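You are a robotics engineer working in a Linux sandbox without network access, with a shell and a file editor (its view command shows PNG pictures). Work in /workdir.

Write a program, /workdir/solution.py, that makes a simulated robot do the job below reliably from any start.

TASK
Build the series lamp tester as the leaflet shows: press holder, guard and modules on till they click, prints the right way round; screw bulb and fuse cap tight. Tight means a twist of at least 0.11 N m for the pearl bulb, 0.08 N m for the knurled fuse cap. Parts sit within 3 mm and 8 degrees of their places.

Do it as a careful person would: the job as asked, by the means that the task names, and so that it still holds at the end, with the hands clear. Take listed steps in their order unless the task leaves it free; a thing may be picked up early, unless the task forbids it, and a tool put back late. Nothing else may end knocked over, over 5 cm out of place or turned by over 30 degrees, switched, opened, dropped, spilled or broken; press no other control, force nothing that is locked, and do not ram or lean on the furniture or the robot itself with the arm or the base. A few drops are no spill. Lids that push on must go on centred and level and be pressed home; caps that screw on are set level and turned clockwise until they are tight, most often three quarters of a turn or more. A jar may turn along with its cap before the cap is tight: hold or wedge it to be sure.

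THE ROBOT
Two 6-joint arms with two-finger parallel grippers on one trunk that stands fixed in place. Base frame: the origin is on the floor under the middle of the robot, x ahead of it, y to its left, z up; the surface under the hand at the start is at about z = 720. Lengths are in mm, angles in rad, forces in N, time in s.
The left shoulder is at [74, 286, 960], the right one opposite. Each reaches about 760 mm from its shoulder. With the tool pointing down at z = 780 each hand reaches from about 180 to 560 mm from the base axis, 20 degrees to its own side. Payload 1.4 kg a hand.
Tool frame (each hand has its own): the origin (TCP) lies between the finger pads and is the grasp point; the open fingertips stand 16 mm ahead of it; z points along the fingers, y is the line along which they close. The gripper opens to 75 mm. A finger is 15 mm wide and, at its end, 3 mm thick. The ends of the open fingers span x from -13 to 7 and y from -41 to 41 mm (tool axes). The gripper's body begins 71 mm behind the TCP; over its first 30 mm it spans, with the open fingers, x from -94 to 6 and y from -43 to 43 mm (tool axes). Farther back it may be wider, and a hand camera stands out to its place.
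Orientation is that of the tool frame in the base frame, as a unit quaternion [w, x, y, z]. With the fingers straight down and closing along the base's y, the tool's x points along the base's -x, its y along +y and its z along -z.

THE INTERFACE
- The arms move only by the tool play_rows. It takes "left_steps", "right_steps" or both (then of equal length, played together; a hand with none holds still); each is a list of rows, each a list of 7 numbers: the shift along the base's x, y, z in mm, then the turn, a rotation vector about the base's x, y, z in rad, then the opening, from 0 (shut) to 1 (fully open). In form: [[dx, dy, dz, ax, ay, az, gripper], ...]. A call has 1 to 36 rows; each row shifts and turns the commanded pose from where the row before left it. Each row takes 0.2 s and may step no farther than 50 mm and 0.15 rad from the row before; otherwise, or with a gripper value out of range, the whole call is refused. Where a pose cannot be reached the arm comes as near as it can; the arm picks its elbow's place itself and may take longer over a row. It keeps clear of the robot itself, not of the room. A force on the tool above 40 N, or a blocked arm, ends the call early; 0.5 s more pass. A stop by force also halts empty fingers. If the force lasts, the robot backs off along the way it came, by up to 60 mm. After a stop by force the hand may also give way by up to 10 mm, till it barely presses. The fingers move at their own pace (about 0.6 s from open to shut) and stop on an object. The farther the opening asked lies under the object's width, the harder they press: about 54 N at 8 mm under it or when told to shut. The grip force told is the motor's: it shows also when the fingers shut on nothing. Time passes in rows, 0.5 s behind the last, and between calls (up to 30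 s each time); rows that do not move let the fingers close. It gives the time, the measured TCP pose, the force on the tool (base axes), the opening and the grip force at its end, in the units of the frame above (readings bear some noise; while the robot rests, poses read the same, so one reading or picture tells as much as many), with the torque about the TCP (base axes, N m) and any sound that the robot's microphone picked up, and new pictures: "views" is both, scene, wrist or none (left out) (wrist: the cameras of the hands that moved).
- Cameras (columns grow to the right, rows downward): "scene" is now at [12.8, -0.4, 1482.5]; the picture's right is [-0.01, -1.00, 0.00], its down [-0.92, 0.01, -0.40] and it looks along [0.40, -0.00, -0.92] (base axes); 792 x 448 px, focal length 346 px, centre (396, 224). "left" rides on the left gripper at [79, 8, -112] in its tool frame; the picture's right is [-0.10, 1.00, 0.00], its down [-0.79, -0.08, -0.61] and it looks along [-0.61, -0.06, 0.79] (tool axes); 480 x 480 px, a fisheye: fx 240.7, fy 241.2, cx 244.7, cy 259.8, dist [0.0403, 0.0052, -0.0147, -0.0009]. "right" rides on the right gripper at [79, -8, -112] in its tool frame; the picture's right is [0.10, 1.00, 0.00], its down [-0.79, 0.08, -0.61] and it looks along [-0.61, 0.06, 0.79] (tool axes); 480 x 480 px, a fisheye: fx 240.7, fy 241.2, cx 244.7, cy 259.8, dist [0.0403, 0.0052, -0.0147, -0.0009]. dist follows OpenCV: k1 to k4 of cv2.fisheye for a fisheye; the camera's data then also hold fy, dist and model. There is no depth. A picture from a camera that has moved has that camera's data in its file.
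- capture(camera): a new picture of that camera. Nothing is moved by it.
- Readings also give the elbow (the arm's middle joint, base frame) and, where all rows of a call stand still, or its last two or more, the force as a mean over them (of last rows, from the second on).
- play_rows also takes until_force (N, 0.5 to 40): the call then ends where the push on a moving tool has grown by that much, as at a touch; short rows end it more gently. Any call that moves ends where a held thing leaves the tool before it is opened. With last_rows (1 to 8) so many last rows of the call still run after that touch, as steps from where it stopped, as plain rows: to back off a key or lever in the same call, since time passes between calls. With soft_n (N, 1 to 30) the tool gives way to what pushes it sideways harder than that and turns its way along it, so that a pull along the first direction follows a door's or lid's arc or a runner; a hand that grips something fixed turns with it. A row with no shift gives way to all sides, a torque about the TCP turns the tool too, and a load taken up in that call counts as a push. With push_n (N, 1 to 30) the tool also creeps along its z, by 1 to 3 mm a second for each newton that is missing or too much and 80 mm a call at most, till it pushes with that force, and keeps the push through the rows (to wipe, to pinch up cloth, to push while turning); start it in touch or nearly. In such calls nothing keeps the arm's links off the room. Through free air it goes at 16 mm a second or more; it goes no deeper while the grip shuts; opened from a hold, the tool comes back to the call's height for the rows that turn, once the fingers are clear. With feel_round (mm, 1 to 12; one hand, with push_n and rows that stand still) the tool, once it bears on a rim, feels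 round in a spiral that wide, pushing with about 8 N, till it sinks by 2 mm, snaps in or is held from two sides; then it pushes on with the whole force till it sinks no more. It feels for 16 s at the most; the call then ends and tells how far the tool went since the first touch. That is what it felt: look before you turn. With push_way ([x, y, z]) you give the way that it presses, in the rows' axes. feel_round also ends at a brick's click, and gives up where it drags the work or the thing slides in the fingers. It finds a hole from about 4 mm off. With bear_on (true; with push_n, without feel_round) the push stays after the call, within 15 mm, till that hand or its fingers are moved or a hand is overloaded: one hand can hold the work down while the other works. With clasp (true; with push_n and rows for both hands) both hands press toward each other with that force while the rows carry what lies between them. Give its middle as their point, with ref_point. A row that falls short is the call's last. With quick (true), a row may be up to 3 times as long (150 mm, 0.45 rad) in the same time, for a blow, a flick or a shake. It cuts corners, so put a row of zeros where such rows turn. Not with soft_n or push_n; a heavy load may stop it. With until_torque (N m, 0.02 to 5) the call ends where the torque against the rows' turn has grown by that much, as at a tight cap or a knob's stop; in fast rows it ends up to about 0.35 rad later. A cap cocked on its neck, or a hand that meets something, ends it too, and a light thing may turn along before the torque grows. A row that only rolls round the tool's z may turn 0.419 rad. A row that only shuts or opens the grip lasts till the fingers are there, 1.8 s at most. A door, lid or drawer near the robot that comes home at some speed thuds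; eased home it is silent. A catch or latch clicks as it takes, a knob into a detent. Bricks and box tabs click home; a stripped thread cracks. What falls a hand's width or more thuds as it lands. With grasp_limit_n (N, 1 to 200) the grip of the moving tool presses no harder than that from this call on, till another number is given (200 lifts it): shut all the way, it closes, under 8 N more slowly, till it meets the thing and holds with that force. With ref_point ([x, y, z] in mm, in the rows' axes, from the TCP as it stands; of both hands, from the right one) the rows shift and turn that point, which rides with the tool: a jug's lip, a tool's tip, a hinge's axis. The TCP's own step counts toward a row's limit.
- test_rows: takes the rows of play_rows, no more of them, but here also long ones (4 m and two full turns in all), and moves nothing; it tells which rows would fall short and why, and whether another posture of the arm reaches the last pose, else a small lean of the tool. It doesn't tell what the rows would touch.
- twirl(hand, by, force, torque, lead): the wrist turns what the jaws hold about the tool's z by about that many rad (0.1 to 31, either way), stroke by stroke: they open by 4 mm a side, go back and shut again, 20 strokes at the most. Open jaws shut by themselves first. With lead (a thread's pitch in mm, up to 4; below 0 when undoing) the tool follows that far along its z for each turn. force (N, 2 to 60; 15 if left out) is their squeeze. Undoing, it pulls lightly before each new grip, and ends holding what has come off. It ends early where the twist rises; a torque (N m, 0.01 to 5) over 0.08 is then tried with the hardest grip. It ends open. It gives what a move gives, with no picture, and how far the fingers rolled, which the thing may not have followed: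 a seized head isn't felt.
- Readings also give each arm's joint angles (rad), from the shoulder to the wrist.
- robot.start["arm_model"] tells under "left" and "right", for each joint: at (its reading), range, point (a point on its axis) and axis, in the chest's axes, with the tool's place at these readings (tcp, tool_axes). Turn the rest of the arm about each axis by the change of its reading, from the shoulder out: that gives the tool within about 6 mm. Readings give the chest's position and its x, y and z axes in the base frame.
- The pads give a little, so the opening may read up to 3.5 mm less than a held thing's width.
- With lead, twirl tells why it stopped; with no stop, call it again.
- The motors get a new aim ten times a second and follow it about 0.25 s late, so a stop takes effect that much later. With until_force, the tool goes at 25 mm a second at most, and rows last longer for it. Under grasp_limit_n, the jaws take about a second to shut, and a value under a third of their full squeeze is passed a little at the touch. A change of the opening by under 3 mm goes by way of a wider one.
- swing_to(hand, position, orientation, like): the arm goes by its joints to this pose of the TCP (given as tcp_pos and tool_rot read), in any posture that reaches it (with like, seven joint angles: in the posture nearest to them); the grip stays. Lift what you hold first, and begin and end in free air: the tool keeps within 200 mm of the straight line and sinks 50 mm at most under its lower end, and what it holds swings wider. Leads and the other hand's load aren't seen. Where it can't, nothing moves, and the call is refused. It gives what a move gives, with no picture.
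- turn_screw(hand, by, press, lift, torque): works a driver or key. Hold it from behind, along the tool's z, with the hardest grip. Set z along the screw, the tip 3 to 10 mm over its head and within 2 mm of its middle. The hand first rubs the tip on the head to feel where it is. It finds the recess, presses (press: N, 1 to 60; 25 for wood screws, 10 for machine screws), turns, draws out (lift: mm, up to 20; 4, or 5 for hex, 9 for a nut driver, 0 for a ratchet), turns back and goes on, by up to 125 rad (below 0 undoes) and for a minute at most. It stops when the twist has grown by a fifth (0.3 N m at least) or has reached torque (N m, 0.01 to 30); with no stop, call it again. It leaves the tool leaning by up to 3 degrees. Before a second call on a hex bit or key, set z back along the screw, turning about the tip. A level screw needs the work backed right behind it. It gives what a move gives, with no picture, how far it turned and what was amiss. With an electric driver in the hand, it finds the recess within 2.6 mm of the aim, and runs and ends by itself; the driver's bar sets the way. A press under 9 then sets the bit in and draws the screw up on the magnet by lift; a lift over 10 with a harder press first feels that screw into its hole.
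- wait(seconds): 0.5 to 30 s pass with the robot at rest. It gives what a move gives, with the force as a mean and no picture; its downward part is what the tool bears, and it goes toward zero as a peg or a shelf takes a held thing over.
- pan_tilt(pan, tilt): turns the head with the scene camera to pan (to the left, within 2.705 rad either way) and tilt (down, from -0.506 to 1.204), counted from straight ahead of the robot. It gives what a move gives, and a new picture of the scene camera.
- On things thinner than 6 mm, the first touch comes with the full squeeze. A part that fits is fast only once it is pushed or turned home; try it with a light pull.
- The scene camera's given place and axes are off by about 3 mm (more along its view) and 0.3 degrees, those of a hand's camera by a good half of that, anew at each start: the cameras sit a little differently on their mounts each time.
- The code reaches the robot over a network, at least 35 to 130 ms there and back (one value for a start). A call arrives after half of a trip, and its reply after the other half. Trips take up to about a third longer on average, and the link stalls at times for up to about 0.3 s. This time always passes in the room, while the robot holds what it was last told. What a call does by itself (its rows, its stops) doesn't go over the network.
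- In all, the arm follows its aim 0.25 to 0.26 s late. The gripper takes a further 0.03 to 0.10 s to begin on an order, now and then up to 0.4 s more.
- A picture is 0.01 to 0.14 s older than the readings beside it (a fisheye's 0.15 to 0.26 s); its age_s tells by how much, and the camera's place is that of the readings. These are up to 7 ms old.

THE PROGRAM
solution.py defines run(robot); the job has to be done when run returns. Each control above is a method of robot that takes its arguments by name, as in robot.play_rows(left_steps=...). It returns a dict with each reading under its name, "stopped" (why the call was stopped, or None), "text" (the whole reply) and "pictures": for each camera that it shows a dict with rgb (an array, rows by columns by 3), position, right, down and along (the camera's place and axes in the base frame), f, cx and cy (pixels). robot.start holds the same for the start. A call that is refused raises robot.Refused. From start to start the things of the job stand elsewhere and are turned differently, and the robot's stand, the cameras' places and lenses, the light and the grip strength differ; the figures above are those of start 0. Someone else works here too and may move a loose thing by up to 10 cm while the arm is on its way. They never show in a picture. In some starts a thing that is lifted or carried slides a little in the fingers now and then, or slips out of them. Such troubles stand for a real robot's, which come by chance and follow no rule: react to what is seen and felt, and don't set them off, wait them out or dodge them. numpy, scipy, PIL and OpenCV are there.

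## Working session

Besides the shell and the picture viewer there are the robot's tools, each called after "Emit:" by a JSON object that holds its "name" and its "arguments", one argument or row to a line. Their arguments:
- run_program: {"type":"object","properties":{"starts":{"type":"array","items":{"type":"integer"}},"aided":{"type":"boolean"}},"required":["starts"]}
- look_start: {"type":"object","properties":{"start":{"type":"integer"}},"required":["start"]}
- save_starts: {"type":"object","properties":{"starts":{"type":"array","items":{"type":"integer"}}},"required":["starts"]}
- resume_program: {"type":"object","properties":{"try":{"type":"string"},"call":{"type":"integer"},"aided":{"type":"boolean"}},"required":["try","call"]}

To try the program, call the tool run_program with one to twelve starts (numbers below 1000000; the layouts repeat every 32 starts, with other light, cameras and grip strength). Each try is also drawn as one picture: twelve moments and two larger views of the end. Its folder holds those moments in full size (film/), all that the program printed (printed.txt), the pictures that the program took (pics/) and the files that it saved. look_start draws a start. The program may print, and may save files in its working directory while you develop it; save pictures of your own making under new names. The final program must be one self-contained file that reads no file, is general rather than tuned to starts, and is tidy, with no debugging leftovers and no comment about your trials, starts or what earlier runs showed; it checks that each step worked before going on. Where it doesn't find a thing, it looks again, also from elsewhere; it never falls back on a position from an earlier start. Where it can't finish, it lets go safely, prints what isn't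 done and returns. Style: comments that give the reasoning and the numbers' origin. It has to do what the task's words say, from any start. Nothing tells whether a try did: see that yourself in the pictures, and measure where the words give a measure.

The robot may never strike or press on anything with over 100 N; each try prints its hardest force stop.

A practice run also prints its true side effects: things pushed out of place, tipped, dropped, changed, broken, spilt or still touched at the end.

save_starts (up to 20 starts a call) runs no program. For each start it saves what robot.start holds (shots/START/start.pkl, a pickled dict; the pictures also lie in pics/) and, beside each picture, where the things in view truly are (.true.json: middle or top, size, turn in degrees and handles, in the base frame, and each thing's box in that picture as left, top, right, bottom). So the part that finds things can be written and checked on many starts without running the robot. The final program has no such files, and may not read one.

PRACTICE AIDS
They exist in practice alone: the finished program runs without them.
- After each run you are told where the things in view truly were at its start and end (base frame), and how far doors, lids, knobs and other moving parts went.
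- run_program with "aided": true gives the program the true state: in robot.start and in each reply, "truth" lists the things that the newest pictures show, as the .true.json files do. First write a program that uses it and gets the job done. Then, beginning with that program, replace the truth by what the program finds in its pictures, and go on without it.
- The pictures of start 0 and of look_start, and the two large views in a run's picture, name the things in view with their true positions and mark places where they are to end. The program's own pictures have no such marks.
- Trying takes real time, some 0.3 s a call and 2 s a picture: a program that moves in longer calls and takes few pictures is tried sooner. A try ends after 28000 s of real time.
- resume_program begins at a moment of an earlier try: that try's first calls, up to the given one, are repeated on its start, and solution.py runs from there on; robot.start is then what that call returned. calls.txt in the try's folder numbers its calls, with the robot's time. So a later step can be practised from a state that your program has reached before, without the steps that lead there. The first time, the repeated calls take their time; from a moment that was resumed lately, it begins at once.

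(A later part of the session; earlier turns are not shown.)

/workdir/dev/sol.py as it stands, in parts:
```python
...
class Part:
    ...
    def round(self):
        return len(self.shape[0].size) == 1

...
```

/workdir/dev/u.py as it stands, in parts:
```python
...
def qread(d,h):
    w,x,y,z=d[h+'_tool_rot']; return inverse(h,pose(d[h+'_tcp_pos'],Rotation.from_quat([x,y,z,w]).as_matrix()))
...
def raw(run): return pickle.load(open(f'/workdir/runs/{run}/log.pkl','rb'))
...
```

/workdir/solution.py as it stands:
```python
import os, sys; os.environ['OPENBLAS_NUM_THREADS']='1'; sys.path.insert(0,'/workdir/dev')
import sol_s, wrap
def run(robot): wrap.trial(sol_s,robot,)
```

```bash
cd /workdir; cp dev/final.py solution.py; cut -c1-170 runs/031_start302/dbg.txt | head -50; echo; grep -n "tight at" runs/031_*/dbg.txt | cut -c1-100; grep -n "stroke bulb" runs/031_start307/dbg.txt | head -40 | cut -c1-190; grep -c "stroke bulb" runs/031_start307/dbg.txt
```

```text
23 t41 survey guard 0.45 | err [1.6 3.2 0.6] yaw 4 tilt 0/0
23 t41 survey lamp holder 0.41 | err [0.9 3.5 0.6] yaw 4 tilt 1/0
23 t41 survey bulb 0.41 | err [1.8 2.8 0.1] yaw 110 tilt 0/0
23 t41 survey voltmeter 0.58 | err [-0.8 -0.   2.4] yaw 0 tilt 0/0
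23 t41 survey outlet 0.49 | err [-0.4 -1.   0. ] yaw 180 tilt 0/0
23 t41 survey switch 0.49 | err [ 1.  -0.5  0.2] yaw 179 tilt 0/0
23 t41 survey fuse cap 0.45 | err [ 0.6 -0.1  0.1] yaw -176 tilt 0/0
23 t41 survey fuse 0.21 | err [-0.1  1.2 -0.2] yaw 3 tilt 0/0
25 t67 close voltmeter 0.08 | err [-4.9 -5.9 -1.9] yaw 10 tilt 0/0
the voltmeter is not where it was; looking again
44 t106 survey guard 0.41 | err [1.5 3.4 1.2] yaw 4 tilt 1/0
44 t106 survey lamp holder 0.43 | err [1.2 3.1 1.5] yaw 4 tilt 0/0
44 t106 survey bulb 0.36 | err [-0.   0.1  1.5] yaw 110 tilt 0/0
44 t106 survey voltmeter 0.52 | err [ 0.3 -0.3  0.9] yaw -0 tilt 0/0
44 t106 survey outlet 0.48 | err [ 0.1 -1.2 -0.2] yaw 179 tilt 0/0
44 t106 survey switch 0.47 | err [ 0.8 -0.8  0.1] yaw 180 tilt 0/0
44 t106 survey fuse cap 0.39 | err [ 0.6 -0.5 -0.3] yaw -176 tilt 0/0
44 t106 survey fuse 0.19 | err [0.2 0.7 0.2] yaw 3 tilt 0/0
the right arm did not get there (it fell short); looking again
64 t183 survey guard 0.35 | err [1.6 0.7 0.5] yaw 4 tilt 1/0
64 t183 survey lamp holder 0.45 | err [1.2 1.  0.5] yaw 4 tilt 1/0
64 t183 survey bulb 0.46 | err [-0.6 -0.1  1.3] yaw 110 tilt 0/0
64 t183 survey voltmeter 0.57 | err [-0.1 -0.2  2.8] yaw -0 tilt 0/0
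64 t183 survey outlet 0.47 | err [-0.1 -0.6  0. ] yaw 180 tilt 0/0
64 t183 survey switch 0.45 | err [ 0.8 -1.   0.3] yaw 180 tilt 0/0
64 t183 survey fuse cap 0.45 | err [ 0.9  0.2 -0.1] yaw -176 tilt 0/0
64 t183 survey fuse 0.22 | err [ 1.4 -0.5  0.1] yaw 3 tilt 0/0
the right arm did not get there (it fell short); looking again
84 t260 survey guard 0.47 | err [ 0.4 -0.4  1.5] yaw 4 tilt 0/0
84 t260 survey lamp holder 0.45 | err [-0.   0.1  1.5] yaw 4 tilt 0/0
84 t260 survey bulb 0.51 | err [-0.1 -0.3  2. ] yaw 110 tilt 0/0
84 t260 survey voltmeter 0.59 | err [ 0.3 -0.4  1.5] yaw -0 tilt 0/0
84 t260 survey outlet 0.51 | err [-0.  -1.2  0. ] yaw 179 tilt 0/0
84 t260 survey switch 0.45 | err [1.  1.3 0.2] yaw 1 tilt 0/0
84 t260 survey fuse cap 0.48 | err [ 0.4  0.2 -0.1] yaw -176 tilt 0/0
84 t260 survey fuse 0.26 | err [-0.2  0.7  0. ] yaw 3 tilt 0/0
the right arm did not get there (it fell short); looking again
104 t336 survey guard 0.45 | err [1.6 0.1 0.7] yaw 4 tilt 1/0
104 t336 survey lamp holder 0.42 | err [0.8 0.5 1.2] yaw 4 tilt 0/0
104 t336 survey bulb 0.44 | err [-0.5 -0.4  2. ] yaw 110 tilt 0/0
104 t336 survey voltmeter 0.52 | err [ 0.2 -0.5  1.6] yaw 0 tilt 0/0
104 t336 survey outlet 0.47 | err [ 0.3 -1.  -0.5] yaw 180 tilt 0/0
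104 t336 survey switch 0.45 | err [ 1.2 -1.   0. ] yaw -180 tilt 0/0
104 t336 survey fuse cap 0.38 | err [ 0.6  0.  -0. ] yaw -176 tilt 0/0
104 t336 survey fuse 0.25 | err [1.1 0.7 0.3] yaw 3 tilt 0/0
the right arm did not get there (it fell short); looking again
124 t407 survey guard 0.40 | err [0.7 0.2 1.2] yaw 4 tilt 0/0
124 t407 survey lamp holder 0.48 | err [0.5 0.9 0.2] yaw 4 tilt 1/0
124 t407 survey bulb 0.51 | err [0.5 0.1 0.8] yaw 110 tilt 0/0
124 t407 survey voltmeter 0.53 | err [0.2 0.  1.4] yaw -0 tilt 0/0

runs/031_start288/dbg.txt:134:the fuse cap is tight at 0.42 N m
runs/031_start288/dbg.txt:192:the bulb is tight at 0.36 N m
runs/031_start297/dbg.txt:126:the fuse cap is tight at 0.34 N m
runs/031_start297/dbg.txt:182:the bulb is tight at 0.46 N m
runs/031_start299/dbg.txt:132:the fuse cap is tight at 0.36 N m
runs/031_start299/dbg.txt:218:the bulb is tight at 0.30 N m
runs/031_start301/dbg.txt:126:the fuse cap is tight at 0.27 N m
runs/031_start301/dbg.txt:183:the bulb is tight at 0.39 N m
runs/031_start307/dbg.txt:136:the fuse cap is tight at 0.33 N m
runs/031_start309/dbg.txt:122:the fuse cap is tight at 0.33 N m
runs/031_start309/dbg.txt:176:the bulb is tight at 0.37 N m
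runs/031_start315/dbg.txt:127:the fuse cap is tight at 0.33 N m
runs/031_start315/dbg.txt:191:the bulb is tight at 0.46 N m
193:342 t819 stroke bulb True 1.84 of 1.83 h 9.0 w 42.8 16.0 [0.01, -0.03, 0.02] | true [0. 0. 2.] yaw 129 tilt 3
195:346 t832 stroke bulb True 1.84 of 1.83 h 7.9 w 42.2 13.4 [0.02, -0.01, 0.05] | true [-1.  0. -1.] yaw 24 tilt 1
197:350 t846 stroke bulb True 1.83 of 1.83 h 6.9 w 43.1 14.4 [-0.01, -0.02, 0.07] | true [ 0.  0. -1.] yaw -80 tilt 1
199:354 t859 stroke bulb True 1.84 of 1.83 h 5.8 w 43.5 15.2 [0.03, -0.07, 0.01] | true [ 1.  0. -2.] yaw 176 tilt 3
201:358 t872 stroke bulb True 1.83 of 1.83 h 4.8 w 43.1 13.7 [-0.01, -0.03, 0.05] | true [-1. -1. -1.] yaw 72 tilt 2
203:362 t887 stroke bulb True 1.83 of 1.83 h 3.7 w 42.7 14.2 [0.02, -0.11, 0.04] | true [ 3. -2. -3.] yaw -31 tilt 7
205:366 t900 stroke bulb True 1.83 of 1.83 h 2.7 w 43.3 12.2 [0.07, -0.03, 0.07] | true [ 1. -2. -2.] yaw -133 tilt 5
207:370 t913 stroke bulb True 1.84 of 1.83 h 1.6 w 42.4 16.0 [-0.01, -0.06, 0.02] | true [ 0. -1. -2.] yaw 124 tilt 3
209:374 t927 stroke bulb True 1.83 of 1.83 h 0.6 w 42.7 13.6 [0.01, -0.03, 0.02] | true [ 1.  0. -3.] yaw 26 tilt 5
211:378 t940 stroke bulb True 1.83 of 1.83 h 0 w 43.6 15.1 [0.04, -0.05, 0.03] | true [ 1. -1. -2.] yaw -74 tilt 5
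213:382 t953 stroke bulb True 1.83 of 1.83 h 0 w 43.8 14.5 [0.03, -0.07, 0.02] | true [ 2. -1. -2.] yaw -178 tilt 5
215:386 t967 stroke bulb True 1.84 of 1.83 h 0 w 43.2 15.4 [0.04, -0.04, 0.03] | true [ 0. -2. -2.] yaw 78 tilt 4
217:390 t980 stroke bulb True 1.83 of 1.83 h 0 w 42.8 9.4 [0.04, -0.07, 0.05] | true [ 2.  0. -3.] yaw -21 tilt 6
221:399 t1001 stroke bulb True 1.83 of 1.83 h -2.2 w 42.9 10.3 [0.0, -0.01, 0.07] | true [ 0. -1.  1.] yaw -126 tilt 3
223:403 t1014 stroke bulb True 1.83 of 1.83 h 0 w 43.2 15.2 [0.02, -0.01, 0.04] | true [ 0.  0. -1.] yaw 130 tilt 1
225:407 t1028 stroke bulb True 1.83 of 1.83 h 0 w 42.7 9.9 [0.04, -0.04, 0.03] | true [ 0. -1. -1.] yaw 25 tilt 2
227:411 t1041 stroke bulb True 1.83 of 1.83 h 0 w 43.3 11.2 [0.04, -0.03, 0.03] | true [ 1.  1. -1.] yaw -79 tilt 0
229:415 t1054 stroke bulb True 1.83 of 1.83 h 0 w 43.3 14.7 [0.01, -0.02, 0.05] | true [ 0. -1. -1.] yaw 176 tilt 1
231:419 t1068 stroke bulb True 1.83 of 1.83 h 0 w 43.1 14.0 [0.01, 0.01, 0.01] | true [ 1. -1. -1.] yaw 72 tilt 0
233:423 t1080 stroke bulb True 1.84 of 1.83 h 0 w 42.9 14.8 [0.01, 0.01, 0.05] | true [ 1.  0. -1.] yaw -33 tilt 1
235:427 t1094 stroke bulb True 1.83 of 1.83 h 0 w 43.0 16.3 [0.03, 0.02, 0.03] | true [ 0.  0. -1.] yaw -138 tilt 1
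237:431 t1107 stroke bulb True 1.83 of 1.83 h 0 w 42.9 9.6 [0.03, -0.03, -0.01] | true [ 0.  1. -1.] yaw 118 tilt 1
239:435 t1120 stroke bulb True 1.84 of 1.83 h 0 w 42.9 14.7 [0.02, 0.0, 0.04] | true [ 0.  0. -1.] yaw 11 tilt 2
241:439 t1134 stroke bulb True 1.83 of 1.83 h 0 w 43.3 14.6 [0.06, -0.03, 0.0] | true [ 1.  1. -1.] yaw -93 tilt 1
243:443 t1147 stroke bulb True 1.84 of 1.83 h 0 w 42.5 13.8 [0.03, 0.0, 0.01] | true [ 0.  1. -1.] yaw 162 tilt 0
245:447 t1160 stroke bulb True 1.84 of 1.83 h 0 w 42.4 11.1 [0.03, 0.02, 0.03] | true [ 1.  0. -1.] yaw 57 tilt 1
249:456 t1181 stroke bulb True 1.83 of 1.83 h -1.1 w 43.0 14.8 [-0.05, -0.03, -0.01] | true [0. 1. 0.] yaw -48 tilt 1
251:460 t1194 stroke bulb True 1.83 of 1.83 h 0 w 42.7 13.3 [0.01, 0.01, 0.05] | true [ 1.  0. -1.] yaw -152 tilt 1
253:464 t1207 stroke bulb True 1.83 of 1.83 h 0 w 42.6 14.5 [0.01, 0.01, 0.03] | true [ 1.  0. -1.] yaw 103 tilt 0
255:468 t1221 stroke bulb True 1.83 of 1.83 h 0 w 43.4 15.7 [0.05, -0.03, 0.04] | true [ 1.  0. -1.] yaw -1 tilt 1
257:472 t1234 stroke bulb True 1.83 of 1.83 h 0 w 43.4 13.5 [0.03, 0.02, 0.04] | true [ 0.  0. -1.] yaw -105 tilt 1
259:476 t1247 stroke bulb True 1.83 of 1.83 h 0 w 42.6 9.0 [0.03, -0.03, 0.02] | true [ 0.  1. -1.] yaw 150 tilt 2
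261:480 t1260 stroke bulb True 1.83 of 1.83 h 0 w 42.8 15.5 [-0.03, -0.02, 0.02] | true [ 1.  0. -1.] yaw 46 tilt 1
263:484 t1273 stroke bulb True 1.84 of 1.83 h 0 w 42.6 12.7 [0.02, -0.03, 0.0] | true [ 1.  1. -1.] yaw -58 tilt 1
265:488 t1286 stroke bulb True 1.83 of 1.83 h 0 w 42.6 15.3 [0.01, 0.03, 0.05] | true [ 1.  1. -1.] yaw -163 tilt 0
267:492 t1300 stroke bulb True 1.84 of 1.83 h 0 w 43.2 15.8 [0.02, -0.01, 0.03] | true [ 1.  0. -1.] yaw 92 tilt 0
269:496 t1313 stroke bulb True 1.84 of 1.83 h 0 w 42.7 14.2 [0.04, 0.05, 0.02] | true [ 1.  0. -1.] yaw -12 tilt 0
271:500 t1326 stroke bulb True 1.83 of 1.83 h 0 w 42.6 15.6 [0.04, -0.01, 0.03] | true [ 1.  0. -1.] yaw -117 tilt 1
273:504 t1339 stroke bulb True 1.83 of 1.83 h 0 w 43.2 14.5 [0.05, -0.03, 0.05] | true [ 1.  0. -1.] yaw 140 tilt 1
277:514 t1361 stroke bulb True 1.83 of 1.83 h -0.8 w 42.8 14.6 [0.02, -0.03, 0.05] | true [1. 0. 1.] yaw 35 tilt 1
1066
```

```bash
cd /workdir; cat src/p5_bench.py
```

```text
# --------------------------------------------------------------------------------- the bench

class Bench:
    """What is known of the things on the table, and the ways of finding them in pictures."""

    def __init__(self):
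        self.rig = Rig()
        self.table_shade = {}       # for each hand's camera
        self.found = []             # the landmarks that have been seen
        self.fitted = []            # the parts that are in the case
        self.entered = {}           # for one that is in its mouth but not yet fast: its height over the seat
        self.loose = {}             # the poses of those that stand or lie about
        self.let_down = []          # (part, place) where a close look did not find it

    def shape(self, landmark):
        if landmark != 'case':
            return {'left pad': PAD + [PAD_HOLE], 'right pad': PAD, 'leaflet': LEAFLET}[landmark]
        shape = CASE + [FUSE_TUBE]
        for part in PARTS:
            if part in self.fitted:
                shape += placed(part.shape, pose(part.seat))
            elif part.hole:
                shape.append(mark(part.hole, part.seat[:2] + (0,), 'dark'))
        return shape

    def fixtures(self, but=None):
        return [solid for name in self.found if name != but for solid in placed(self.shape(name), self.rig.landmark(name))]

    def parts(self, but=None):
        poses = {**self.loose, **{part: up(self.seat(part), height) for part, height in self.entered.items()}}
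        return [solid for part, T in poses.items() if part is not but for solid in placed(part.shape, T)]

    def seat(self, part):
        return self.rig.landmark('case') @ pose(part.seat)

    def at_mouth(self, part, T):
        return np.hypot(*gap(T, self.seat(part))[:2]) < 15

    def rise(self, part, T):
        """How far the part at pose T must go straight up to be well free."""
        return 10 + (part.mouth + part.over if self.at_mouth(part, T) else part.sunk)

    def floor(self, points):
        """The height of the table, pad or panel under each point."""
        height = np.full(points.shape[:-1], TABLE)
        for name in set(self.found) - {'leaflet'}:
            T = self.rig.landmark(name)
            height[self.shape(name)[0].distance(carry(inv(T), points) * [1, 1, 0] - Z) < 0] = T[2, 3]
        return height

    def sight(self, view, name, least=.4):
        """Fits a landmark near where it is expected, if at least that share of it is in sight."""
        view.camera = self.rig.camera(view.hand, view.joints)
        shape, guess, cov = self.shape(name), self.rig.landmark(name), self.rig.expect(view, name)
        view = view.without(self.parts() + (self.fixtures(but=name) if name == 'leaflet' else []))
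        scenery = self.fixtures(but=name) if 'pad' in name else ()
        if view.sees(view.edges(shape, guess, scenery)[1]).sum() < least * len(view.edges(shape, guess)[1]) + 20:
            return Fit(guess)
        shifts = [np.arange(-n, n + 1) * 16 for n in np.minimum(np.sqrt(np.diag(cov)[:2]) // 7, 2)]
        rough = best_fit(view, shape, guess, cov, [pose(shift) @ guess for shift in grid(*shifts).reshape(-1, 3)], scenery, 7)
        # A fit may catch on a side's lower edge, which is often sharper than the upper one.
        hops = [fit(view, shape, guess, cov, (3, 2, 2), pose(4 * hop) @ rough.pose, scenery) for hop in (X, Y, -X, -Y)]
        return max([rough] + hops, key=lambda found: found.score)

    def track(self, view, name, least=.4):
        """Learns from the landmark if the view shows it where it is expected.  Returns its pose in that view, or None."""
        found = self.sight(view, name, least)
        if found.score < .65:
            return None
        seen = inv(view.camera) @ found.pose
        self.rig.learn(view, name, found)
        return view.camera @ seen

    def rough_place(self, views, masks, name, places, yaws):
        """The pose at which the landmark's face best covers the masks, with a margin round it that doesn't."""
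        def votes(points):
            pixels = [view.project(points) for view in views]
            # A miss weighs three hits, or poses that put more of it in sight would win.
            return sum(view.sees(p) * (4. * sample(mask, p, cv2.INTER_NEAREST) - 3) for view, mask, p in zip(views, masks, pixels))
        face = self.shape(name)[0]
        inside = carry(face.frame, grid(*(np.linspace(-.45, .45, 6) * size for size in face.size)).reshape(-1, 3))
        margin = carry(face.frame, outline(tuple(np.add(face.size, 36)), sum(face.size) / 14)[0])
        places = places[votes(places + inside.mean(0)) > 0]
        if not len(places):
            return None
        merits = np.array([votes(places[:, None] + carry(turn(Z * yaw), inside)).mean(1)
                           - votes(places[:, None] + carry(turn(Z * yaw), margin)).mean(1) for yaw in yaws])
        yaw, place = np.unravel_index(merits.argmax(), merits.shape)
        return pose(places[place], rot(Z * yaws[yaw]))

    def find_landmarks(self, views):
        """Finds the case, the pads beside it and the leaflet behind it, and calibrates the arms on them."""
        for hand in set(SIDE) - set(self.table_shade):
            pixels = [(view, view.project(grid(range(250, 700, 10), range(-480, 481, 10), TABLE)))
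                      for view in views if view.hand == hand]
            self.table_shade[hand] = np.median(np.vstack([sample(view.shades, p)[view.sees(p)] for view, p in pixels]), 0)
        self.found = []
        for name in LANDMARKS:
            x, y, _ = self.rig.landmark('case')[:3, 3]
            xs, ys, height, most = {'case': ((330, 720), (-350, 350), PANEL, 45),
                                    'left pad': ((280, 720), (y + 150, 600), PAD_TOP['left pad'], 45),
                                    'right pad': ((280, 720), (-600, y - 150), PAD_TOP['right pad'], 45),
                                    'leaflet': ((x + 70, x + 350), (y - 300, y + 300), TABLE, 24)}[name]
            if name == 'leaflet':           # it has the wall's colour, but is full of drawings
                masks = [view.busy for view in views]
                open_views = [view.without(self.fixtures()) for view in views]
            else:
                masks = [view.colours(self.table_shade[view.hand])[self.shape(name)[0].colour] for view in views]
                open_views = views
            places = grid(np.arange(*xs, 12), np.arange(*ys, 12), height).reshape(-1, 3)
            T = self.rough_place(open_views, masks, name, places, np.radians(np.arange(-most, most + 1, 4)))
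            if T is None:
                continue
            self.rig.put(name, T)
            if name == 'leaflet':           # it is only kept clear of, so its best picture will do
                found, view = max(((self.sight(view, name), view) for view in views), key=lambda pair: pair[0].score)
                if found.score > .6:
                    self.rig.learn(view, name, found)
                self.found.append(name)
                continue
            # The fullest views come first; the others get a second turn once those have narrowed things down.
            waiting = sorted(views, key=lambda view: -view.sees(view.edges(self.shape(name), T)[1]).sum())
            for least in (.6, .35):
                waiting = [view for view in waiting if self.track(view, name, least) is None]
            if len(waiting) < len(views):
                self.found.append(name)
            for view in views:
                view.camera = self.rig.camera(view.hand, view.joints)

    @lru_cache(8)
    def study(self, view):
        """Masks of the view: where it shows the table, a pad or the panel, how much something stands out from
        those, and for each colour, where it may belong to a part.
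        """
        # The table reaches some 350 and 600 mm from the case; what lies far from the camera is too small to tell.
        table = grid(range(-330, 331, 20), range(-580, 581, 20), TABLE - PANEL) + self.rig.landmark('case')[:3, 3]
        surface = view.silhouette(table[np.linalg.norm(table - view.camera[:3, 3], axis=-1) < 520]).astype(np.uint8)
        for number, name in enumerate(reversed(self.found), 2):     # the leaflet stands behind the rest
            shape = placed(self.shape(name), self.rig.landmark(name))
            surface[view.silhouette(hull(shape[:2]), 5)] = 0
            if name != 'leaflet':
                surface[view.silhouette(carry(shape[0].frame, outline(tuple(np.subtract(shape[0].size, 12)), 10)[0]))] = number
            for solid in shape[len(CASE if name == 'case' else PAD):]:      # holes and fittings
                surface[view.silhouette(solid.hull(), 3)] = 0
        surface *= view.free
        odd = np.zeros(surface.shape, np.float32)
        for number in set(np.unique(surface)) - {0}:
            odd[surface == number] = view.stand_out(surface == number)
        possible = spread((odd > .3) | (surface == 0), 3)
        return surface > 0, odd, {name: mask * possible for name, mask in view.colours(self.table_shade[view.hand]).items()}

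    def spots(self, views, colour):
        """Places 30 mm apart at which most views show something unknown of this colour."""
        points = grid(np.arange(210, 750, 3), np.arange(-570, 570, 3))
        points[..., 2] = self.floor(points)
        seen = filled = 0
        for view in views:
            plain, odd, colours = self.study(view)
            pixels = view.project(points + 6 * Z)
            clear = sample(view.without(self.parts(), 6).free * plain, pixels, cv2.INTER_NEAREST)
            seen += clear
            filled += clear * sample(spread(colours[colour] * (odd > .7), 5), pixels, cv2.INTER_NEAREST)
        active = filled > .7 * seen
        tiles, counts = np.unique(np.c_[np.argwhere(active) // 10, points[active][:, 2]], axis=0, return_counts=True)
        return [np.r_[points[int(i) * 10, int(j) * 10, :2] + 13.5, z] for i, j, z in tiles[counts > 2]]

    def match(self, views, part, T, scenery, slack):
        """Slides the part about pose T.  Returns the best share of its edges that has an edge of the
        picture on it and the right colour inside, and where that is.
        """
        shifts = grid(*[np.arange(-slack, slack + 1, 3)] * 2)
        middle, total, weight = carry(T, part.middle), 0, 0
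        for view in views:
            _, pixels, normals, names = view.edges(part.shape, T, scenery)
            slide = view.project(middle + shifts) - view.project(middle)
            slide, on, inside = (p.round().astype(int) @ [1, view.free.shape[1]]        # indices into a flat picture
                                 for p in (slide[..., None, :], pixels, pixels - 1.5 * normals))
            way = np.round(np.arctan2(normals[:, 1], normals[:, 0]) * 8 / np.pi).astype(int) % 8
            free = view.free.take(slide + on, mode='clip')
            hits = view.strokes.take(slide + on + way * view.free.size, mode='clip') * free
            for name in set(names):
                hits[..., names == name] *= self.study(view)[2][name].take(slide + inside[names == name], mode='clip')
            total += hits.sum(-1) / 100 / (len(pixels) + 1)
            weight += free.sum(-1) / (len(pixels) + 1)
        merit = total / (weight + .25)          # what is barely in sight must not win by luck
        best = np.unravel_index(merit.argmax(), merit.shape)
        return merit[best], pose(shifts[best]) @ T

    def guesses(self, views, part, poses, slack):
        """Tries poses of the part that lie close together.  Returns for each: merit, pose, views and scenery."""
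        place = carry(poses[0], part.middle) + 5 * Z
        scenery = [solid for solid in self.fixtures() + self.parts() if solid.distance(place) < 80]
        views = [view for view in views if view.sees(view.project(place)) and not hidden(scenery, place, view.camera[:3, 3])]
        views = sorted(views, key=lambda view: np.linalg.norm(view.camera[:3, 3] - place))[:3]
        return [self.match(views, part, T, scenery, slack) + (views, scenery) for T in poses if views]

    def refine(self, views, part, T, scenery):
        """Fits the part in each view.  Returns the share of all edge points that fit, and the best pose."""
        options = []
        # A fallen part may lean on something, but that has to fit clearly better than lying flat.
        for rise, tilt, trust in ((2, .01, 1), (4, .15, .87))[:1 if T[2, 2] > .999 else 2]:
            cov = doubt([4, 4, rise, tilt, tilt, .15])
            fits = [fit(view, part.shape, T, cov, (5, 4, 3, 2), scenery=scenery, spacing=2) for view in views]
            good = [found.score * found.count for found in fits]
            options.append((trust * sum(good) / (sum(found.count for found in fits) + 10), fits[np.argmax(good)].pose))
        return max(options, key=lambda option: option[0])

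    def trust(self, views, part, T):
        """Clutter fits any small shape.  A true part stands out from what it is on, and has a bare band round it."""
        shares = np.array([[.04, .2], [.02, .1]])       # where little of either shows, it counts as filled by a fifth
        for view in views:
            plain, odd, _ = self.study(view)
            plain = plain & (view.without(self.parts()).free > 0)
            body = np.any([view.silhouette(solid.hull()) for solid in placed(part.shape, T)], 0)
            for share, mask in zip(shares, (body, spread(body, 25) > spread(body, 7))):
                share += np.array([odd[mask & plain].sum(), np.sum(mask & plain)]) / (mask.sum() + 1)
        filled, spilt = shares[:, 0] / shares[:, 1]
        return filled * (1 - spilt) ** 2

    def search(self, views, part, tumbled=False, last=None):
        """Looks for the part, round its last pose if that is given.  Returns how sure the best find is, and its pose."""
        def weight(T, views):
            """It has likely stayed upright and where it was; a find that has misled before counts less."""
            stayed = last is not None and np.linalg.norm(carry(T, part.middle) - carry(last, part.middle)) < 10
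            misled = sum(other is part and np.linalg.norm(place - T[:3, 3]) < 15 for other, place in self.let_down)
            return self.trust(views, part, T) * (.87 + .13 * T[2, 2]) * 1.4 ** stayed * .7 ** misled

        def near(place):
            return last is None or np.hypot(*(place - carry(last, part.middle))[:2]) < 140
        self.loose.pop(part, None)
        stances, seat, fixtures = part.stances(15, tumbled), self.seat(part), placed(self.shape('case'), self.rig.landmark('case'))
        core = part.middle + np.multiply.outer([0, .3, .6], hull(part.shape) - part.middle)
        guesses = []
        for spot in filter(near, self.spots(views, part.shape[0].colour)):
            if spot[2] < PANEL - 5 or tumbled:
                in_pad = [pose(-Z * part.sunk)] if part.sunk and TABLE + 5 < spot[2] < PANEL - 5 else []
                guesses += self.guesses(views, part, pose(spot) @ np.array(stances + in_pad), 21)
        guesses = [guess for guess in guesses if distance(fixtures, carry(guess[1], core)).min() > -1]
        if last is not None:
            guesses += self.guesses(views, part, [last], 6)
        if tumbled and near(seat[:3, 3]):           # it may be stuck in its mouth, level or cocked
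            tilts = [rot(Z * k * np.pi / 6) @ X * tilt for k in range(12) for tilt in part.cocks] + [0 * X]
            guesses += self.guesses(views, part, [up(seat, share * part.mouth) @ turn(tilt) for share in (1, .5) for tilt in tilts], 12)
        distinct = []
        for merit, T, nearest, scenery in sorted(guesses, key=lambda guess: -guess[0]):
            if len(distinct) == 100:
                break
            if not any(alike(T, other[1], 8, .4) for other in distinct):
                distinct.append((merit * weight(T, nearest), T, nearest, scenery))
        finds = [(0, None)]
        for promise, T, nearest, scenery in sorted(distinct, key=lambda guess: -guess[0])[:8]:
            if 1.2 * promise > max(sure for sure, _ in finds):
                share, T = self.refine(nearest, part, T, scenery)
                finds.append((share * self.match(nearest, part, T, scenery, 3)[0] * weight(T, nearest), T))
        return max(finds, key=lambda find: find[0])

    def depth(self, view, part, seat):
        """How high the view shows the part over its seat; None if it is not in its mouth."""
        starts = [up(seat, height) for height in np.arange(0, part.mouth + 1, 4)]
        found = best_fit(view, part.shape, seat, doubt([.4, .4, 8, .004, .004, .01]), starts, self.fixtures())
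        # An empty hole has edges enough for a fit, but not the part's colours inside them.
        merit = self.match([view], part, found.pose, self.fixtures(), 0)[0]
        #@ dbg('check', part, found.pose, f'{found.score:.2f}/{found.count} merit {merit:.2f} {g6(gap(found.pose, seat))}')
        height = gap(found.pose, seat)[2]
        # Parts give 0.24 or more and holes under 0.2; the pale fuse gives 0.19 and its empty tube under 0.1.
        least = .14 if part.shape[0].colour == 'beige' else .22
        return height if found.score * merit > least and -3 < height < part.mouth - 3 else None

    def contrast(self, view, part, T):
        """By how much the part's print at pose T is lighter where it should be than opposite there."""
        pixels = view.project(carry(T, np.array(part.light) * np.array([[[1, 1, 1]], [[-1, -1, 1]]])))
        light, dark = sample(view.shades, pixels)[..., 0]
        return np.mean((light - dark) * view.sees(pixels).all(0))

    def turn_right(self, view, part, T):
        """The upright part's pose, turned half round if its print says so."""
        poses = [fit(view, part.shape, T @ turn(Z * yaw), doubt([2, 2, 2, .01, .01, .05]), (3, 2, 2)).pose for yaw in (0, np.pi)]
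        return max(poses, key=lambda T: self.contrast(view, part, T))
```

```bash
cd /workdir; sed -n 165,194p runs/031_start307/dbg.txt | cut -c1-170; sed -n 218,221p runs/031_start307/dbg.txt | cut -c1-170; ls -la runs/031_start307/ | head; grep -h "check bulb" runs/031_start{288,297,299,301,309,315}/dbg.txt runs/02[679]*/dbg.txt runs/030*/dbg.txt | cut -c1-120 | awk 'NR<=40'; sed -n 325,345p runs/031_start307/calls.txt | cut -c1-200; grep -c -i crack runs/031_start307/calls.txt
```

```text
296 t708 in hand  0.90/48 [ 0.  -0.   0.1] [ 0.  0. -0.] 
296 t708 offset bulb [ 0.  -0.1 26.2] [-0.1 -0.  -0.4] | true [ 3. -2. 20.] yaw -128 tilt 14
297 t710 went  [ 0.3  0.1 22.4] [ 0.4 -0.9  0.2] 
298 t712 went  [-0.5  1.2 22.5] [0.7 0.2 0.2] 
299 t715 went  [-1.5  1.5 21.7] [0.3 0.3 0.2] 
300 t716 in hand  0.85/47 [0. 0. 0.] [ 0. -0. -0.] 
300 t716 STUCK bulb [-1.2  1.  22.6] [0.3 0.2 0.1] | true [ 2. -1. 17.] yaw -127 tilt 14
307 t732 in hand  0.86/43 [ 0.  -0.2 -0.2] [-0.  0.  0.] 
307 t732 offset bulb [-0.7  1.1 26.2] [-0.   0.   0.2] | true [ 3.  0. 19.] yaw -127 tilt 14
310 t739 in hand  0.84/57 [-0.   0.  -0.2] [-0.1  0.   0. ] 
310 t739 offset bulb [ 1.1 -1.2 26.5] [-0.1  0.   0. ] | true [ 4. -3. 19.] yaw -127 tilt 14
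311 t740 went  [ 1.9 -0.9 23.8] [ 0.3 -1.1 -0.2] 
312 t744 went  [-0.8  0.8 23.3] [0.4 0.1 0.1] 
313 t746 went  [-0.9  1.1 22.5] [0.2 0.3 0.1] 
315 t748 in hand  0.87/53 [-0.  -0.  -0.2] [-0.1  0.1  0. ] 
315 t748 STUCK bulb [-3.3  0.6 21.9] [ 0.   0.8 -0.1] | true [ 0. -1. 15.] yaw -127 tilt 14
322 t764 in hand  0.73/59 [ 0.1 -0.4 -0.2] [-0.  0. -0.] 
322 t764 offset bulb [ 5.3 -4.4 30.2] [-0.2 -0.1  0.3] | true [ 8. -4. 21.] yaw -126 tilt 15
326 t774 in hand  0.66/41 [-0.3 -0.  -0.1] [-0. -0. -0.] 
326 t774 offset bulb [ 0.6 -0.4 26.7] [-0.2 -0.2  0. ] | true [ 4.  0. 18.] yaw -127 tilt 15
327 t776 went  [ 0.8  1.  24.5] [ 0.8 -0.8  0. ] 
328 t779 went  [-0.6  1.2 24.6] [0.7 0.1 0.2] 
329 t782 went  [-5.3  3.3 16.6] [0.5 1.7 0.2] 
333 t795 went  [-5.   5.4  7.1] [1.5 1.3 0. ] 
337 t800 check bulb 0.53/45 merit 0.45 [-0.5 -0.2 11.1] [ 0.1 -0.1 -0. ] | true [-1.  3. -4.] yaw -125 tilt 9
339 t809 check bulb 0.31/45 merit 0.24 [-0.   0.1 -0.3] [-0. -0.  0.] | true [-1.  3. -4.] yaw -125 tilt 9
339 t809 close bulb 0.42 by its mouth | err [-0.8  2.8  3.5] yaw 125 tilt 0/9
341 t814 width  left 42.8 tilt 5 
342 t819 stroke bulb True 1.84 of 1.83 h 9.0 w 42.8 16.0 [0.01, -0.03, 0.02] | true [0. 0. 2.] yaw 129 tilt 3
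345 t828 width  left 42.2 tilt 6 
394 t989 check bulb 0.87/45 merit 0.65 [-0.2 -0.3 -2.2] [ 0.1 -0.1 -0. ] | true [-1. -1.  0.] yaw -22 tilt 0
396 t991 check bulb 0.92/48 merit 0.69 [-0.3 -0.2 -2.2] [ 0.  -0.1 -0. ] | true [-1. -1.  0.] yaw -22 tilt 0
398 t996 width  left 42.9 tilt 11 
399 t1001 stroke bulb True 1.83 of 1.83 h -2.2 w 42.9 10.3 [0.0, -0.01, 0.07] | true [ 0. -1.  1.] yaw -126 tilt 3
total 109148
drwxr-xr-x   4 agent agent      4096 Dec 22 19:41 .
drwxr-xr-x 172 agent agent      4096 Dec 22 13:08 ..
-rw-r--r--   1 agent agent    123492 Jan  1  1970 calls.txt
-rw-r--r--   1 agent agent    191284 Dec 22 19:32 dbg.txt
drwxr-xr-x   2 agent agent      4096 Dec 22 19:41 film
-rw-r--r--   1 agent agent   1195718 Jan  1  1970 film.png
-rw-r--r--   1 agent agent 110203373 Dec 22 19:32 log.pkl
drwxr-xr-x   2 agent agent     20480 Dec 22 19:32 pics
-rw-r--r--   1 agent agent         9 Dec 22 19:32 printed.txt
290 t694 check bulb 0.72/50 merit 0.65 [-0.1  0.2  8.8] [-0. -0.  0.] | true [0. 0. 9.] yaw 27 tilt 0
292 t698 check bulb 0.74/50 merit 0.63 [0.1 0.2 8.1] [-0.1  0.  -0. ] | true [0. 0. 9.] yaw 27 tilt 0
334 t842 check bulb 0.76/50 merit 0.64 [-0.1  0.3 -0.4] [-0.1 -0.  -0. ] | true [0. 0. 0.] yaw -154 tilt 0
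257 t599 check bulb 0.85/53 merit 0.62 [0.3 0.1 8.4] [0.  0.1 0. ] | true [0. 0. 9.] yaw -131 tilt 0
259 t604 check bulb 0.81/59 merit 0.66 [-0.   0.1  9.9] [-0. -0.  0.] | true [0. 0. 9.] yaw -131 tilt 0
305 t757 check bulb 0.96/50 merit 0.72 [ 0.2 -0.   0.7] [ 0.   0.1 -0. ] | true [0. 0. 0.] yaw 49 tilt 0
385 t1003 check bulb 0.72/53 merit 0.57 [-0.1  0.2  8.7] [-0.1 -0.   0. ] | true [0. 0. 9.] yaw -62 tilt 0
387 t1008 check bulb 0.79/56 merit 0.55 [0.2 0.2 9.2] [-0.   0.1 -0. ] | true [0. 0. 9.] yaw -62 tilt 0
429 t1159 check bulb 0.64/53 merit 0.52 [0.  0.2 0.6] [-0.1  0.  -0. ] | true [0. 0. 0.] yaw 118 tilt 0
267 t610 check bulb 0.89/57 merit 0.66 [0.1 0.  9.4] [-0.  0. -0.] | true [0. 0. 9.] yaw -85 tilt 0
269 t614 check bulb 0.85/53 merit 0.66 [-0.   0.2 10. ] [-0.1 -0.   0. ] | true [0. 0. 9.] yaw -85 tilt 0
315 t752 check bulb 0.75/51 merit 0.62 [-0.   0.2 -0.7] [-0.1 -0.   0. ] | true [0. 0. 0.] yaw 95 tilt 0
246 t564 check bulb 0.91/46 merit 0.74 [ 0.2  0.2 10.3] [-0.   0.1 -0. ] | true [0. 0. 9.] yaw 156 tilt 0
248 t572 check bulb 0.94/48 merit 0.70 [-0.3  0.2  8.3] [-0.1 -0.1 -0. ] | true [0. 0. 9.] yaw 156 tilt 0
290 t712 check bulb 0.94/48 merit 0.70 [-0.1  0.2 -1.5] [-0.1 -0.  -0. ] | true [0. 0. 0.] yaw -24 tilt 0
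274 t639 check bulb 0.78/59 merit 0.56 [ 0.2 -0.2  9.6] [0.1 0.1 0. ] | true [ 0. -1.  9.] yaw 154 tilt 0
276 t644 check bulb 0.81/53 merit 0.66 [-0.   0.2  9.4] [-0.1  0.   0. ] | true [ 0. -1.  9.] yaw 154 tilt 0
326 t788 check bulb 0.70/50 merit 0.61 [-0.   0.2 -1.3] [-0.1 -0.   0. ] | true [0. 0. 0.] yaw -41 tilt 0
294 t689 check bulb 0.87/46 merit 0.64 [-0.1 -0.1 10.2] [ 0. -0.  0.] | true [0. 0. 9.] yaw -49 tilt 0
296 t694 check bulb 0.85/48 merit 0.63 [-0.3  0.2  7.9] [-0.1 -0.1 -0. ] | true [0. 0. 9.] yaw -49 tilt 0
338 t831 check bulb 0.83/48 merit 0.66 [-0.2  0.3 -1.2] [-0.1 -0.1 -0. ] | true [0. 0. 0.] yaw 134 tilt 0
250 t601 check bulb 0.74/50 merit 0.65 [-0.   0.3  9. ] [-0.1 -0.   0. ] | true [0. 0. 9.] yaw 118 tilt 0
252 t606 check bulb 0.68/50 merit 0.66 [0.2 0.2 8.2] [-0.1  0.1 -0. ] | true [0. 0. 9.] yaw 118 tilt 0
294 t750 check bulb 0.62/50 merit 0.60 [ 0.   0.3 -0.6] [-0.1  0.  -0. ] | true [0. 0. 0.] yaw -60 tilt 0
283 t671 check bulb 0.98/48 merit 0.65 [ 0.2 -0.2 10.3] [0.  0.1 0. ] | true [0. 0. 9.] yaw -173 tilt 0
285 t680 check bulb 0.90/48 merit 0.56 [-0.3  0.4  8.8] [-0.1 -0.1  0. ] | true [0. 0. 9.] yaw -173 tilt 0
327 t818 check bulb 0.94/50 merit 0.62 [-0.2  0.4 -0.1] [-0.1 -0.1  0. ] | true [0. 0. 0.] yaw 10 tilt 0
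269 t629 check bulb 0.98/46 merit 0.68 [-0.4 -0.2 10.6] [ 0.  -0.1 -0. ] | true [0. 0. 9.] yaw 5 tilt 0
271 t634 check bulb 0.88/48 merit 0.70 [-0.3  0.4  7.7] [-0.1 -0.1 -0. ] | true [0. 0. 9.] yaw 5 tilt 0
313 t769 check bulb 0.88/48 merit 0.72 [-0.2  0.4 -0.7] [-0.1 -0.1 -0. ] | true [0. 0. 0.] yaw -171 tilt 0
231 t557 check bulb 0.91/46 merit 0.64 [-0.3 -0.2 10.6] [ 0.1 -0.1 -0. ] | true [0. 0. 9.] yaw 15 tilt 0
233 t563 check bulb 0.93/46 merit 0.72 [-0.2  0.4  8.1] [-0.1 -0.1 -0. ] | true [0. 0. 9.] yaw 15 tilt 0
275 t710 check bulb 0.91/46 merit 0.70 [-0.2  0.5 -0.9] [-0.1 -0.1  0. ] | true [0. 0. 0.] yaw -159 tilt 0
246 t575 check bulb 0.80/51 merit 0.62 [0.2 0.3 9. ] [-0.1  0.   0. ] | true [0. 0. 9.] yaw 161 tilt 0
248 t580 check bulb 0.74/50 merit 0.59 [0.2 0.  7.6] [-0.   0.1  0. ] | true [0. 0. 9.] yaw 161 tilt 0
290 t717 check bulb 0.76/51 merit 0.58 [ 0.2  0.1 -1. ] [-0.   0.1  0. ] | true [0. 0. 0.] yaw -17 tilt 0
289 t710 check bulb 0.98/45 merit 0.64 [-0.1 -0.1  9.7] [ 0. -0. -0.] | true [0. 0. 9.] yaw -115 tilt 0
291 t719 check bulb 0.83/48 merit 0.70 [-0.3  0.2  7.2] [-0.1 -0.1  0. ] | true [0. 0. 9.] yaw -115 tilt 0
333 t857 check bulb 0.88/48 merit 0.70 [-0.3  0.2 -1.2] [-0.1 -0.1  0. ] | true [0. 0. 0.] yaw 69 tilt 0
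234 t552 check bulb 0.85/52 merit 0.51 [ 0.1 -0.2  8.1] [ 0.1  0.  -0. ] | true [0. 0. 9.] yaw 142 tilt 0
325 773.7 s play_rows
326 774.5 s play_rows
327 776.0 s play_rows
328 779.0 s play_rows
329 781.9 s play_rows
330 783.1 s play_rows
331 786.1 s play_rows
332 791.9 s play_rows
333 794.8 s play_rows
334 796.6 s play_rows
335 797.8 s play_rows
336 799.4 s play_rows
337 800.1 s play_rows
338 807.8 s play_rows
339 808.6 s play_rows
340 812.2 s play_rows
341 814.2 s play_rows
342 819.2 s play_rows
343 820.4 s play_rows
344 825.5 s play_rows
345 827.5 s play_rows
0
```

```bash
cd /workdir; cat src/p7_plan.py; cd dev; export OPENBLAS_NUM_THREADS=1; cat > z10.py <<'E'
from u import *
log=raw('031_start302')
for i in (23,24,25,44,45,46,47,64,65,66,67):
    d=log[i]; h=d['hand']; print(i,d['tag'],h,d['time_s'],d[h+'_tcp_pos'],qread(d,h).round(2),d['left_tcp_pos'],d['stopped'],[l for l in d['text'].split('\n') if not l.startswith(('left_','right_','time','chest','head'))])
E
timeout 100 python3 z10.py | cut -c1-600
```

```text
# ---------------------------------------------------------------------------------- planning

PAD_MIDDLE = np.array([1.5, 0, 10.5])       # 5.5 mm from a finger's end and from both its edges
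SPARE = 14.                                 # by how much the fingers open wider than a part
REGRIP = 3.                                 # the cost of setting a part down and taking it anew


def gripper_points():
    """Points on the shut gripper, in the tool's frame; the fourth column is -1 or 1 on a finger.

    The fingers, the camera and the wrist's motor were measured in the other hand's pictures.
    """
    points = [(x, side * y, z, side) for side in (-1, 1)
              for z, back in ((16, -4), (9, -10), (2, -16), (-9, -25), (-21, -35), (-40, -55), (-57, -90))
              for x in np.linspace(back, 7, int((7 - back) / (9 - z / 4)) + 2) for y in (0, 3 + (16 - z) * .31)]
    points += [(x, y, z, 0) for x in (-94, -60, -27, 8) for y in (-43, -14, 14, 43) for z in (-71, -101)]
    points += [(x, y, z, 0) for x in (50, 77, 99) for y in (-19, 19) for z in (-111, -133)]
    points += [(x - 44, y, z, 0) for x, y, _ in outline((192,), 40)[0] for z in (-145, -210)]
    return np.array(points)


GRIPPER = gripper_points()
# Away from the fingertips the gripper's shape and place are less sure, so it keeps up to 8 mm more off.
MARGIN = np.clip((9 - GRIPPER[:, 2]) / 8, 0, 8)


def gripper(T, opening):
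    """The gripper's points for an array of tool poses and openings."""
    points = GRIPPER[:, :3] + np.multiply.outer(np.asarray(opening) / 2, np.outer(GRIPPER[:, 3], Y))
    return points @ T[..., :3, :3].swapaxes(-1, -2) + T[..., None, :3, 3]


def clearance(obstacles, points, margin=0):
    """For each set of points: how far it stays from the obstacles and the table."""
    middle = points.mean((0, 1))
    radius = np.linalg.norm(points - middle, axis=-1).max()
    near = [solid for solid in obstacles if solid.distance(middle) < radius + 25]
    return (np.minimum(distance(near, points), points[..., 2] - TABLE) - margin).min(-1)


def shortfall(value, wanted, scale):
    """The cost of a value that falls short of the wanted one; 1 if it does so by scale."""
    return (np.fmax(0, wanted - value) / scale) ** 2


@lru_cache(None)
def grips(part):
    """The ways to hold a part: tool poses in its frame, its widths there, and their costs.

    The fingers always close across the part's axis, on two flats or on a diameter.
    """
    found = []
    for rank, (low, high, widths) in enumerate(part.holds):
        for quarter, pitch, back in itertools.product(range(max(1, 4 // len(part.symmetry))), np.arange(-30, 30) * np.pi / 30, (0, 5)):
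            corner = 5.5 * (abs(np.cos(pitch)) + abs(np.sin(pitch)))
            height = low + corner if abs(pitch) < np.pi / 2 else high - corner
            # Holding it 5 mm short keeps the fingertips off the table when a thin part lies there.
            grip = turn(Z * quarter * np.pi / 2) @ tool((-back * np.sign(pitch), 0, height), 0, pitch) @ pose(-PAD_MIDDLE)
            width = widths[-1 + quarter % 2]
            if distance(part.shape, gripper(grip, width + 1.5)).min() > 0:
                found.append((grip, width, rank + back / 5))
    return [np.array(column) for column in zip(*found)]


class Planner:
    """Chooses hands, grips, places for a change of grip, and ways through the air."""

    def __init__(self, bench, arms):
        self.bench, self.arms = bench, arms
        self.failed = []        # the tool's poses at which a grip on the present part has failed

    def obstacles(self, but):
        return self.bench.fixtures() + self.bench.parts(but)

    def costs(self, arm, part, T, tools, widths, seated=False, least=0):
        """What it costs to hold the part at pose T, for each of its symmetric turns and each tool pose in its frame."""
        tools = T @ part.symmetry[:, None] @ tools
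        joints = arm.solve(tools)
        slack = np.minimum(room(joints), room(arm.solve(up(tools, self.bench.rise(part, T)))))
        tilt, slope = np.arccos(np.clip(-tools[..., 2, 2], -1, 1)), tools[..., 2, 1]
        # An upright tool sees and feels best, and a stretched elbow wavers; both count most at the seat.
        cost = (2.5 if seated else 1) * (tilt ** 2 + shortfall(joints[..., 2], -.4, 1.1))
        cost += 5 * slope ** 2 + shortfall(slack, .3, .2) + shortfall(slack, .1, .05)
        possible = (slack > 0) & (tilt < 1.15) & (abs(slope) < .4)
        cost[~possible] = np.inf
        if possible.any():
            opening = np.minimum(np.broadcast_to(widths, cost.shape)[possible] + SPARE, OPEN)
            # The fingertips may end close over what the part stands on, but should pass walls with 5 mm to spare.
            clear, passing = (clearance(self.obstacles(part), gripper(up(tools[possible], rise), opening), MARGIN) for rise in (0, 8))
            cost[possible] += np.where(clear > least, shortfall(clear, 1.5, 2) + shortfall(passing, 5, 3), np.inf)
        return cost

    def grip_costs(self, part, T, seated=False, least=0):
        """The costs for each arm, symmetric turn and grip."""
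        tools, widths, own = grips(part)
        return np.array([self.costs(arm, part, T, tools, widths, seated, least) + own / 2 for arm in self.arms])

    def stops(self, part, tumbled):
        """Poses on free places of the table, in easy reach, at which the part could be set down."""
        places = grid(range(320, 521, 20), range(-440, 441, 20), TABLE).reshape(-1, 3)
        places = places[distance(self.obstacles(part), places + 8 * Z) > 60]
        spots = {tuple(min(places, key=lambda place: np.hypot(place[0] - 340, place[1] - y))) for y in (-300, -120, 0, 120, 300)}
        return [pose(spot) @ T for spot in sorted(spots) for T in part.stances(30, tumbled)]

    def at_seat(self, part):
        """For each arm and grip: the cost of putting the part into its seat."""
        return self.grip_costs(part, self.bench.seat(part), seated=True).min(1)

    def detours(self, part, tumbled):
        """The stops, the cost of getting the part home from each, and the same for each arm and grip by way of one."""
        stops, straight = self.stops(part, tumbled), self.at_seat(part)
        at_stops = np.array([self.grip_costs(part, T).min(1) for T in stops])
        ready = np.array([part.ready(T) for T in stops])[:, None, None]
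        by_stop = np.full_like(straight, np.inf)
        for _ in range(4):          # each round allows for one more stop
            from_stops = REGRIP + (at_stops + np.minimum(by_stop, np.where(ready, straight, np.inf))).min((1, 2))
            by_stop = (at_stops + from_stops[:, None, None]).min(0)
        return stops, from_stops, by_stop

    def pick(self, part):
        """The arm, the tool's pose in the part's frame, and the part's width, for picking it up."""
        T = self.bench.loose[part]
        here = self.grip_costs(part, T, least=-2)           # T is only good to 2 mm
        tools = T @ part.symmetry[:, None] @ grips(part)[0]
        for arm, costs in zip(self.arms, here):
            # Among equals it keeps to the posture that it has; the camera should see the part; what failed is avoided.
            costs += .1 * np.nan_to_num(abs(arm.solve(tools) - arm.joints).max(-1))
            costs += hidden(self.obstacles(part), carry(T, part.middle), (tools @ mount(arm.hand))[..., :3, 3])
            costs += sum(abs(tools - failed)[..., :3, :3].max((-1, -2)) < .3 for failed in self.failed)
        total = here + np.where(part.ready(T), self.at_seat(part), np.inf)[:, None]
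        if total.min() > REGRIP:
            total = np.minimum(total, here + self.detours(part, not upright(T))[2][:, None])
        if np.isinf(total.min()):
            raise Trouble(f'no grip gets the {part.name} home from where it is')
        arm, spin, grip = np.unravel_index(total.argmin(), total.shape)
        return self.arms[arm], part.symmetry[spin] @ grips(part)[0][grip], grips(part)[1][grip]

    def destination(self, arm, taken_at, home=True):
        """Where the held part goes next: its pose, and whether that is its seat.  Failing all else it goes back."""
        def option(T, seated, onward):
            # The true grip is a little off the planned one; fingertips that touch down early do no harm.
            costs = self.costs(arm, part, T, inv(arm.held)[None], arm.gripped, seated, -3)[:, 0] + onward
            return costs.min(), T @ part.symmetry[costs.argmin()], seated
        part, options = arm.part, [(np.inf, taken_at, False)]
        if home and part.ready(taken_at):
            options.append(option(self.bench.seat(part), True, 0))
        if options[-1][0] > REGRIP:
            stops, from_stops, _ = self.detours(part, not upright(taken_at))
            options += [option(T, False, onward) for T, onward in zip(stops, from_stops)]
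        return min(options, key=lambda option: option[0])[1:]

    def stroke(self, part, longest):
        """The arm, grip, width and falling angles of the best stroke on a seated part, of so many 15 degree steps at most."""
        costs = self.grip_costs(part, self.bench.seat(part), seated=True)
        options = []
        for steps in range(min(2, longest), longest + 1):
            worst = np.max([np.roll(costs, k, 1) for k in range(steps + 1)], 0) + 10 / (steps + 1)  # short ones need more regrips
            options.append((worst.min(), steps, np.unravel_index(worst.argmin(), worst.shape)))
        cost, steps, (arm, spin, grip) = min(options)
        if np.isinf(cost):
            raise Trouble(f'no hand can work on the {part.name} in its seat')
        angles = (spin - np.arange(3 * steps + 1) / 3) * 2 * np.pi / len(part.symmetry)
        return self.arms[arm], grips(part)[0][grip], grips(part)[1][grip], angles

    def route(self, arm, goal):
        """Poses that lead up, across and down to the goal, as low as leaves 20 mm of room on the way across."""
        start, step = arm.pose, gap(goal, arm.pose)
        if np.hypot(*step[:2]) < 20 and np.linalg.norm(step[3:]) < .15:
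            return [goal]
        obstacles = self.obstacles(arm.part)
        load = carry(arm.held, hull(arm.part.shape)) if arm.part else np.zeros((0, 3))
        options = []
        for height in np.arange(min(start[2, 3], goal[2, 3]), 1030, 15):
            ends = [arm.raised(T, height - T[2, 3]) if height > T[2, 3] else T for T in (start, goal)]
            if room(arm.solve(np.array(ends))).min() < -.02:
                continue
            way = np.array([ends[0]] + [arm.pose_at(joints) for joints in arm.line(arm.solve(ends[0]), ends[1], .6)])
            points = np.concatenate([gripper(way, max(arm.width, arm.opening)), [carry(T, load) for T in way]], 1)
            clear = clearance(obstacles, points).min()
            options.append((min(clear, 20) - height / 100, ends))
            if clear >= 20:
                break
        if not options:
            raise Trouble('a pose is out of reach')
        return max(options, key=lambda option: option[0])[1] + [goal]

Traceback (most recent call last):
  File "/workdir/dev/z10.py", line 4, in <module>
    d=log[i]; h=d['hand']; print(i,d['tag'],h,d['time_s'],d[h+'_tcp_pos'],qread(d,h).round(2),d['left_tcp_pos'],d['stopped'],[l for l in d['text'].split('\n') if not l.startswith(('left_','right_','time','chest','head'))])
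                                                                                                                                         ~^^^^^^^^
KeyError: 'text'
```

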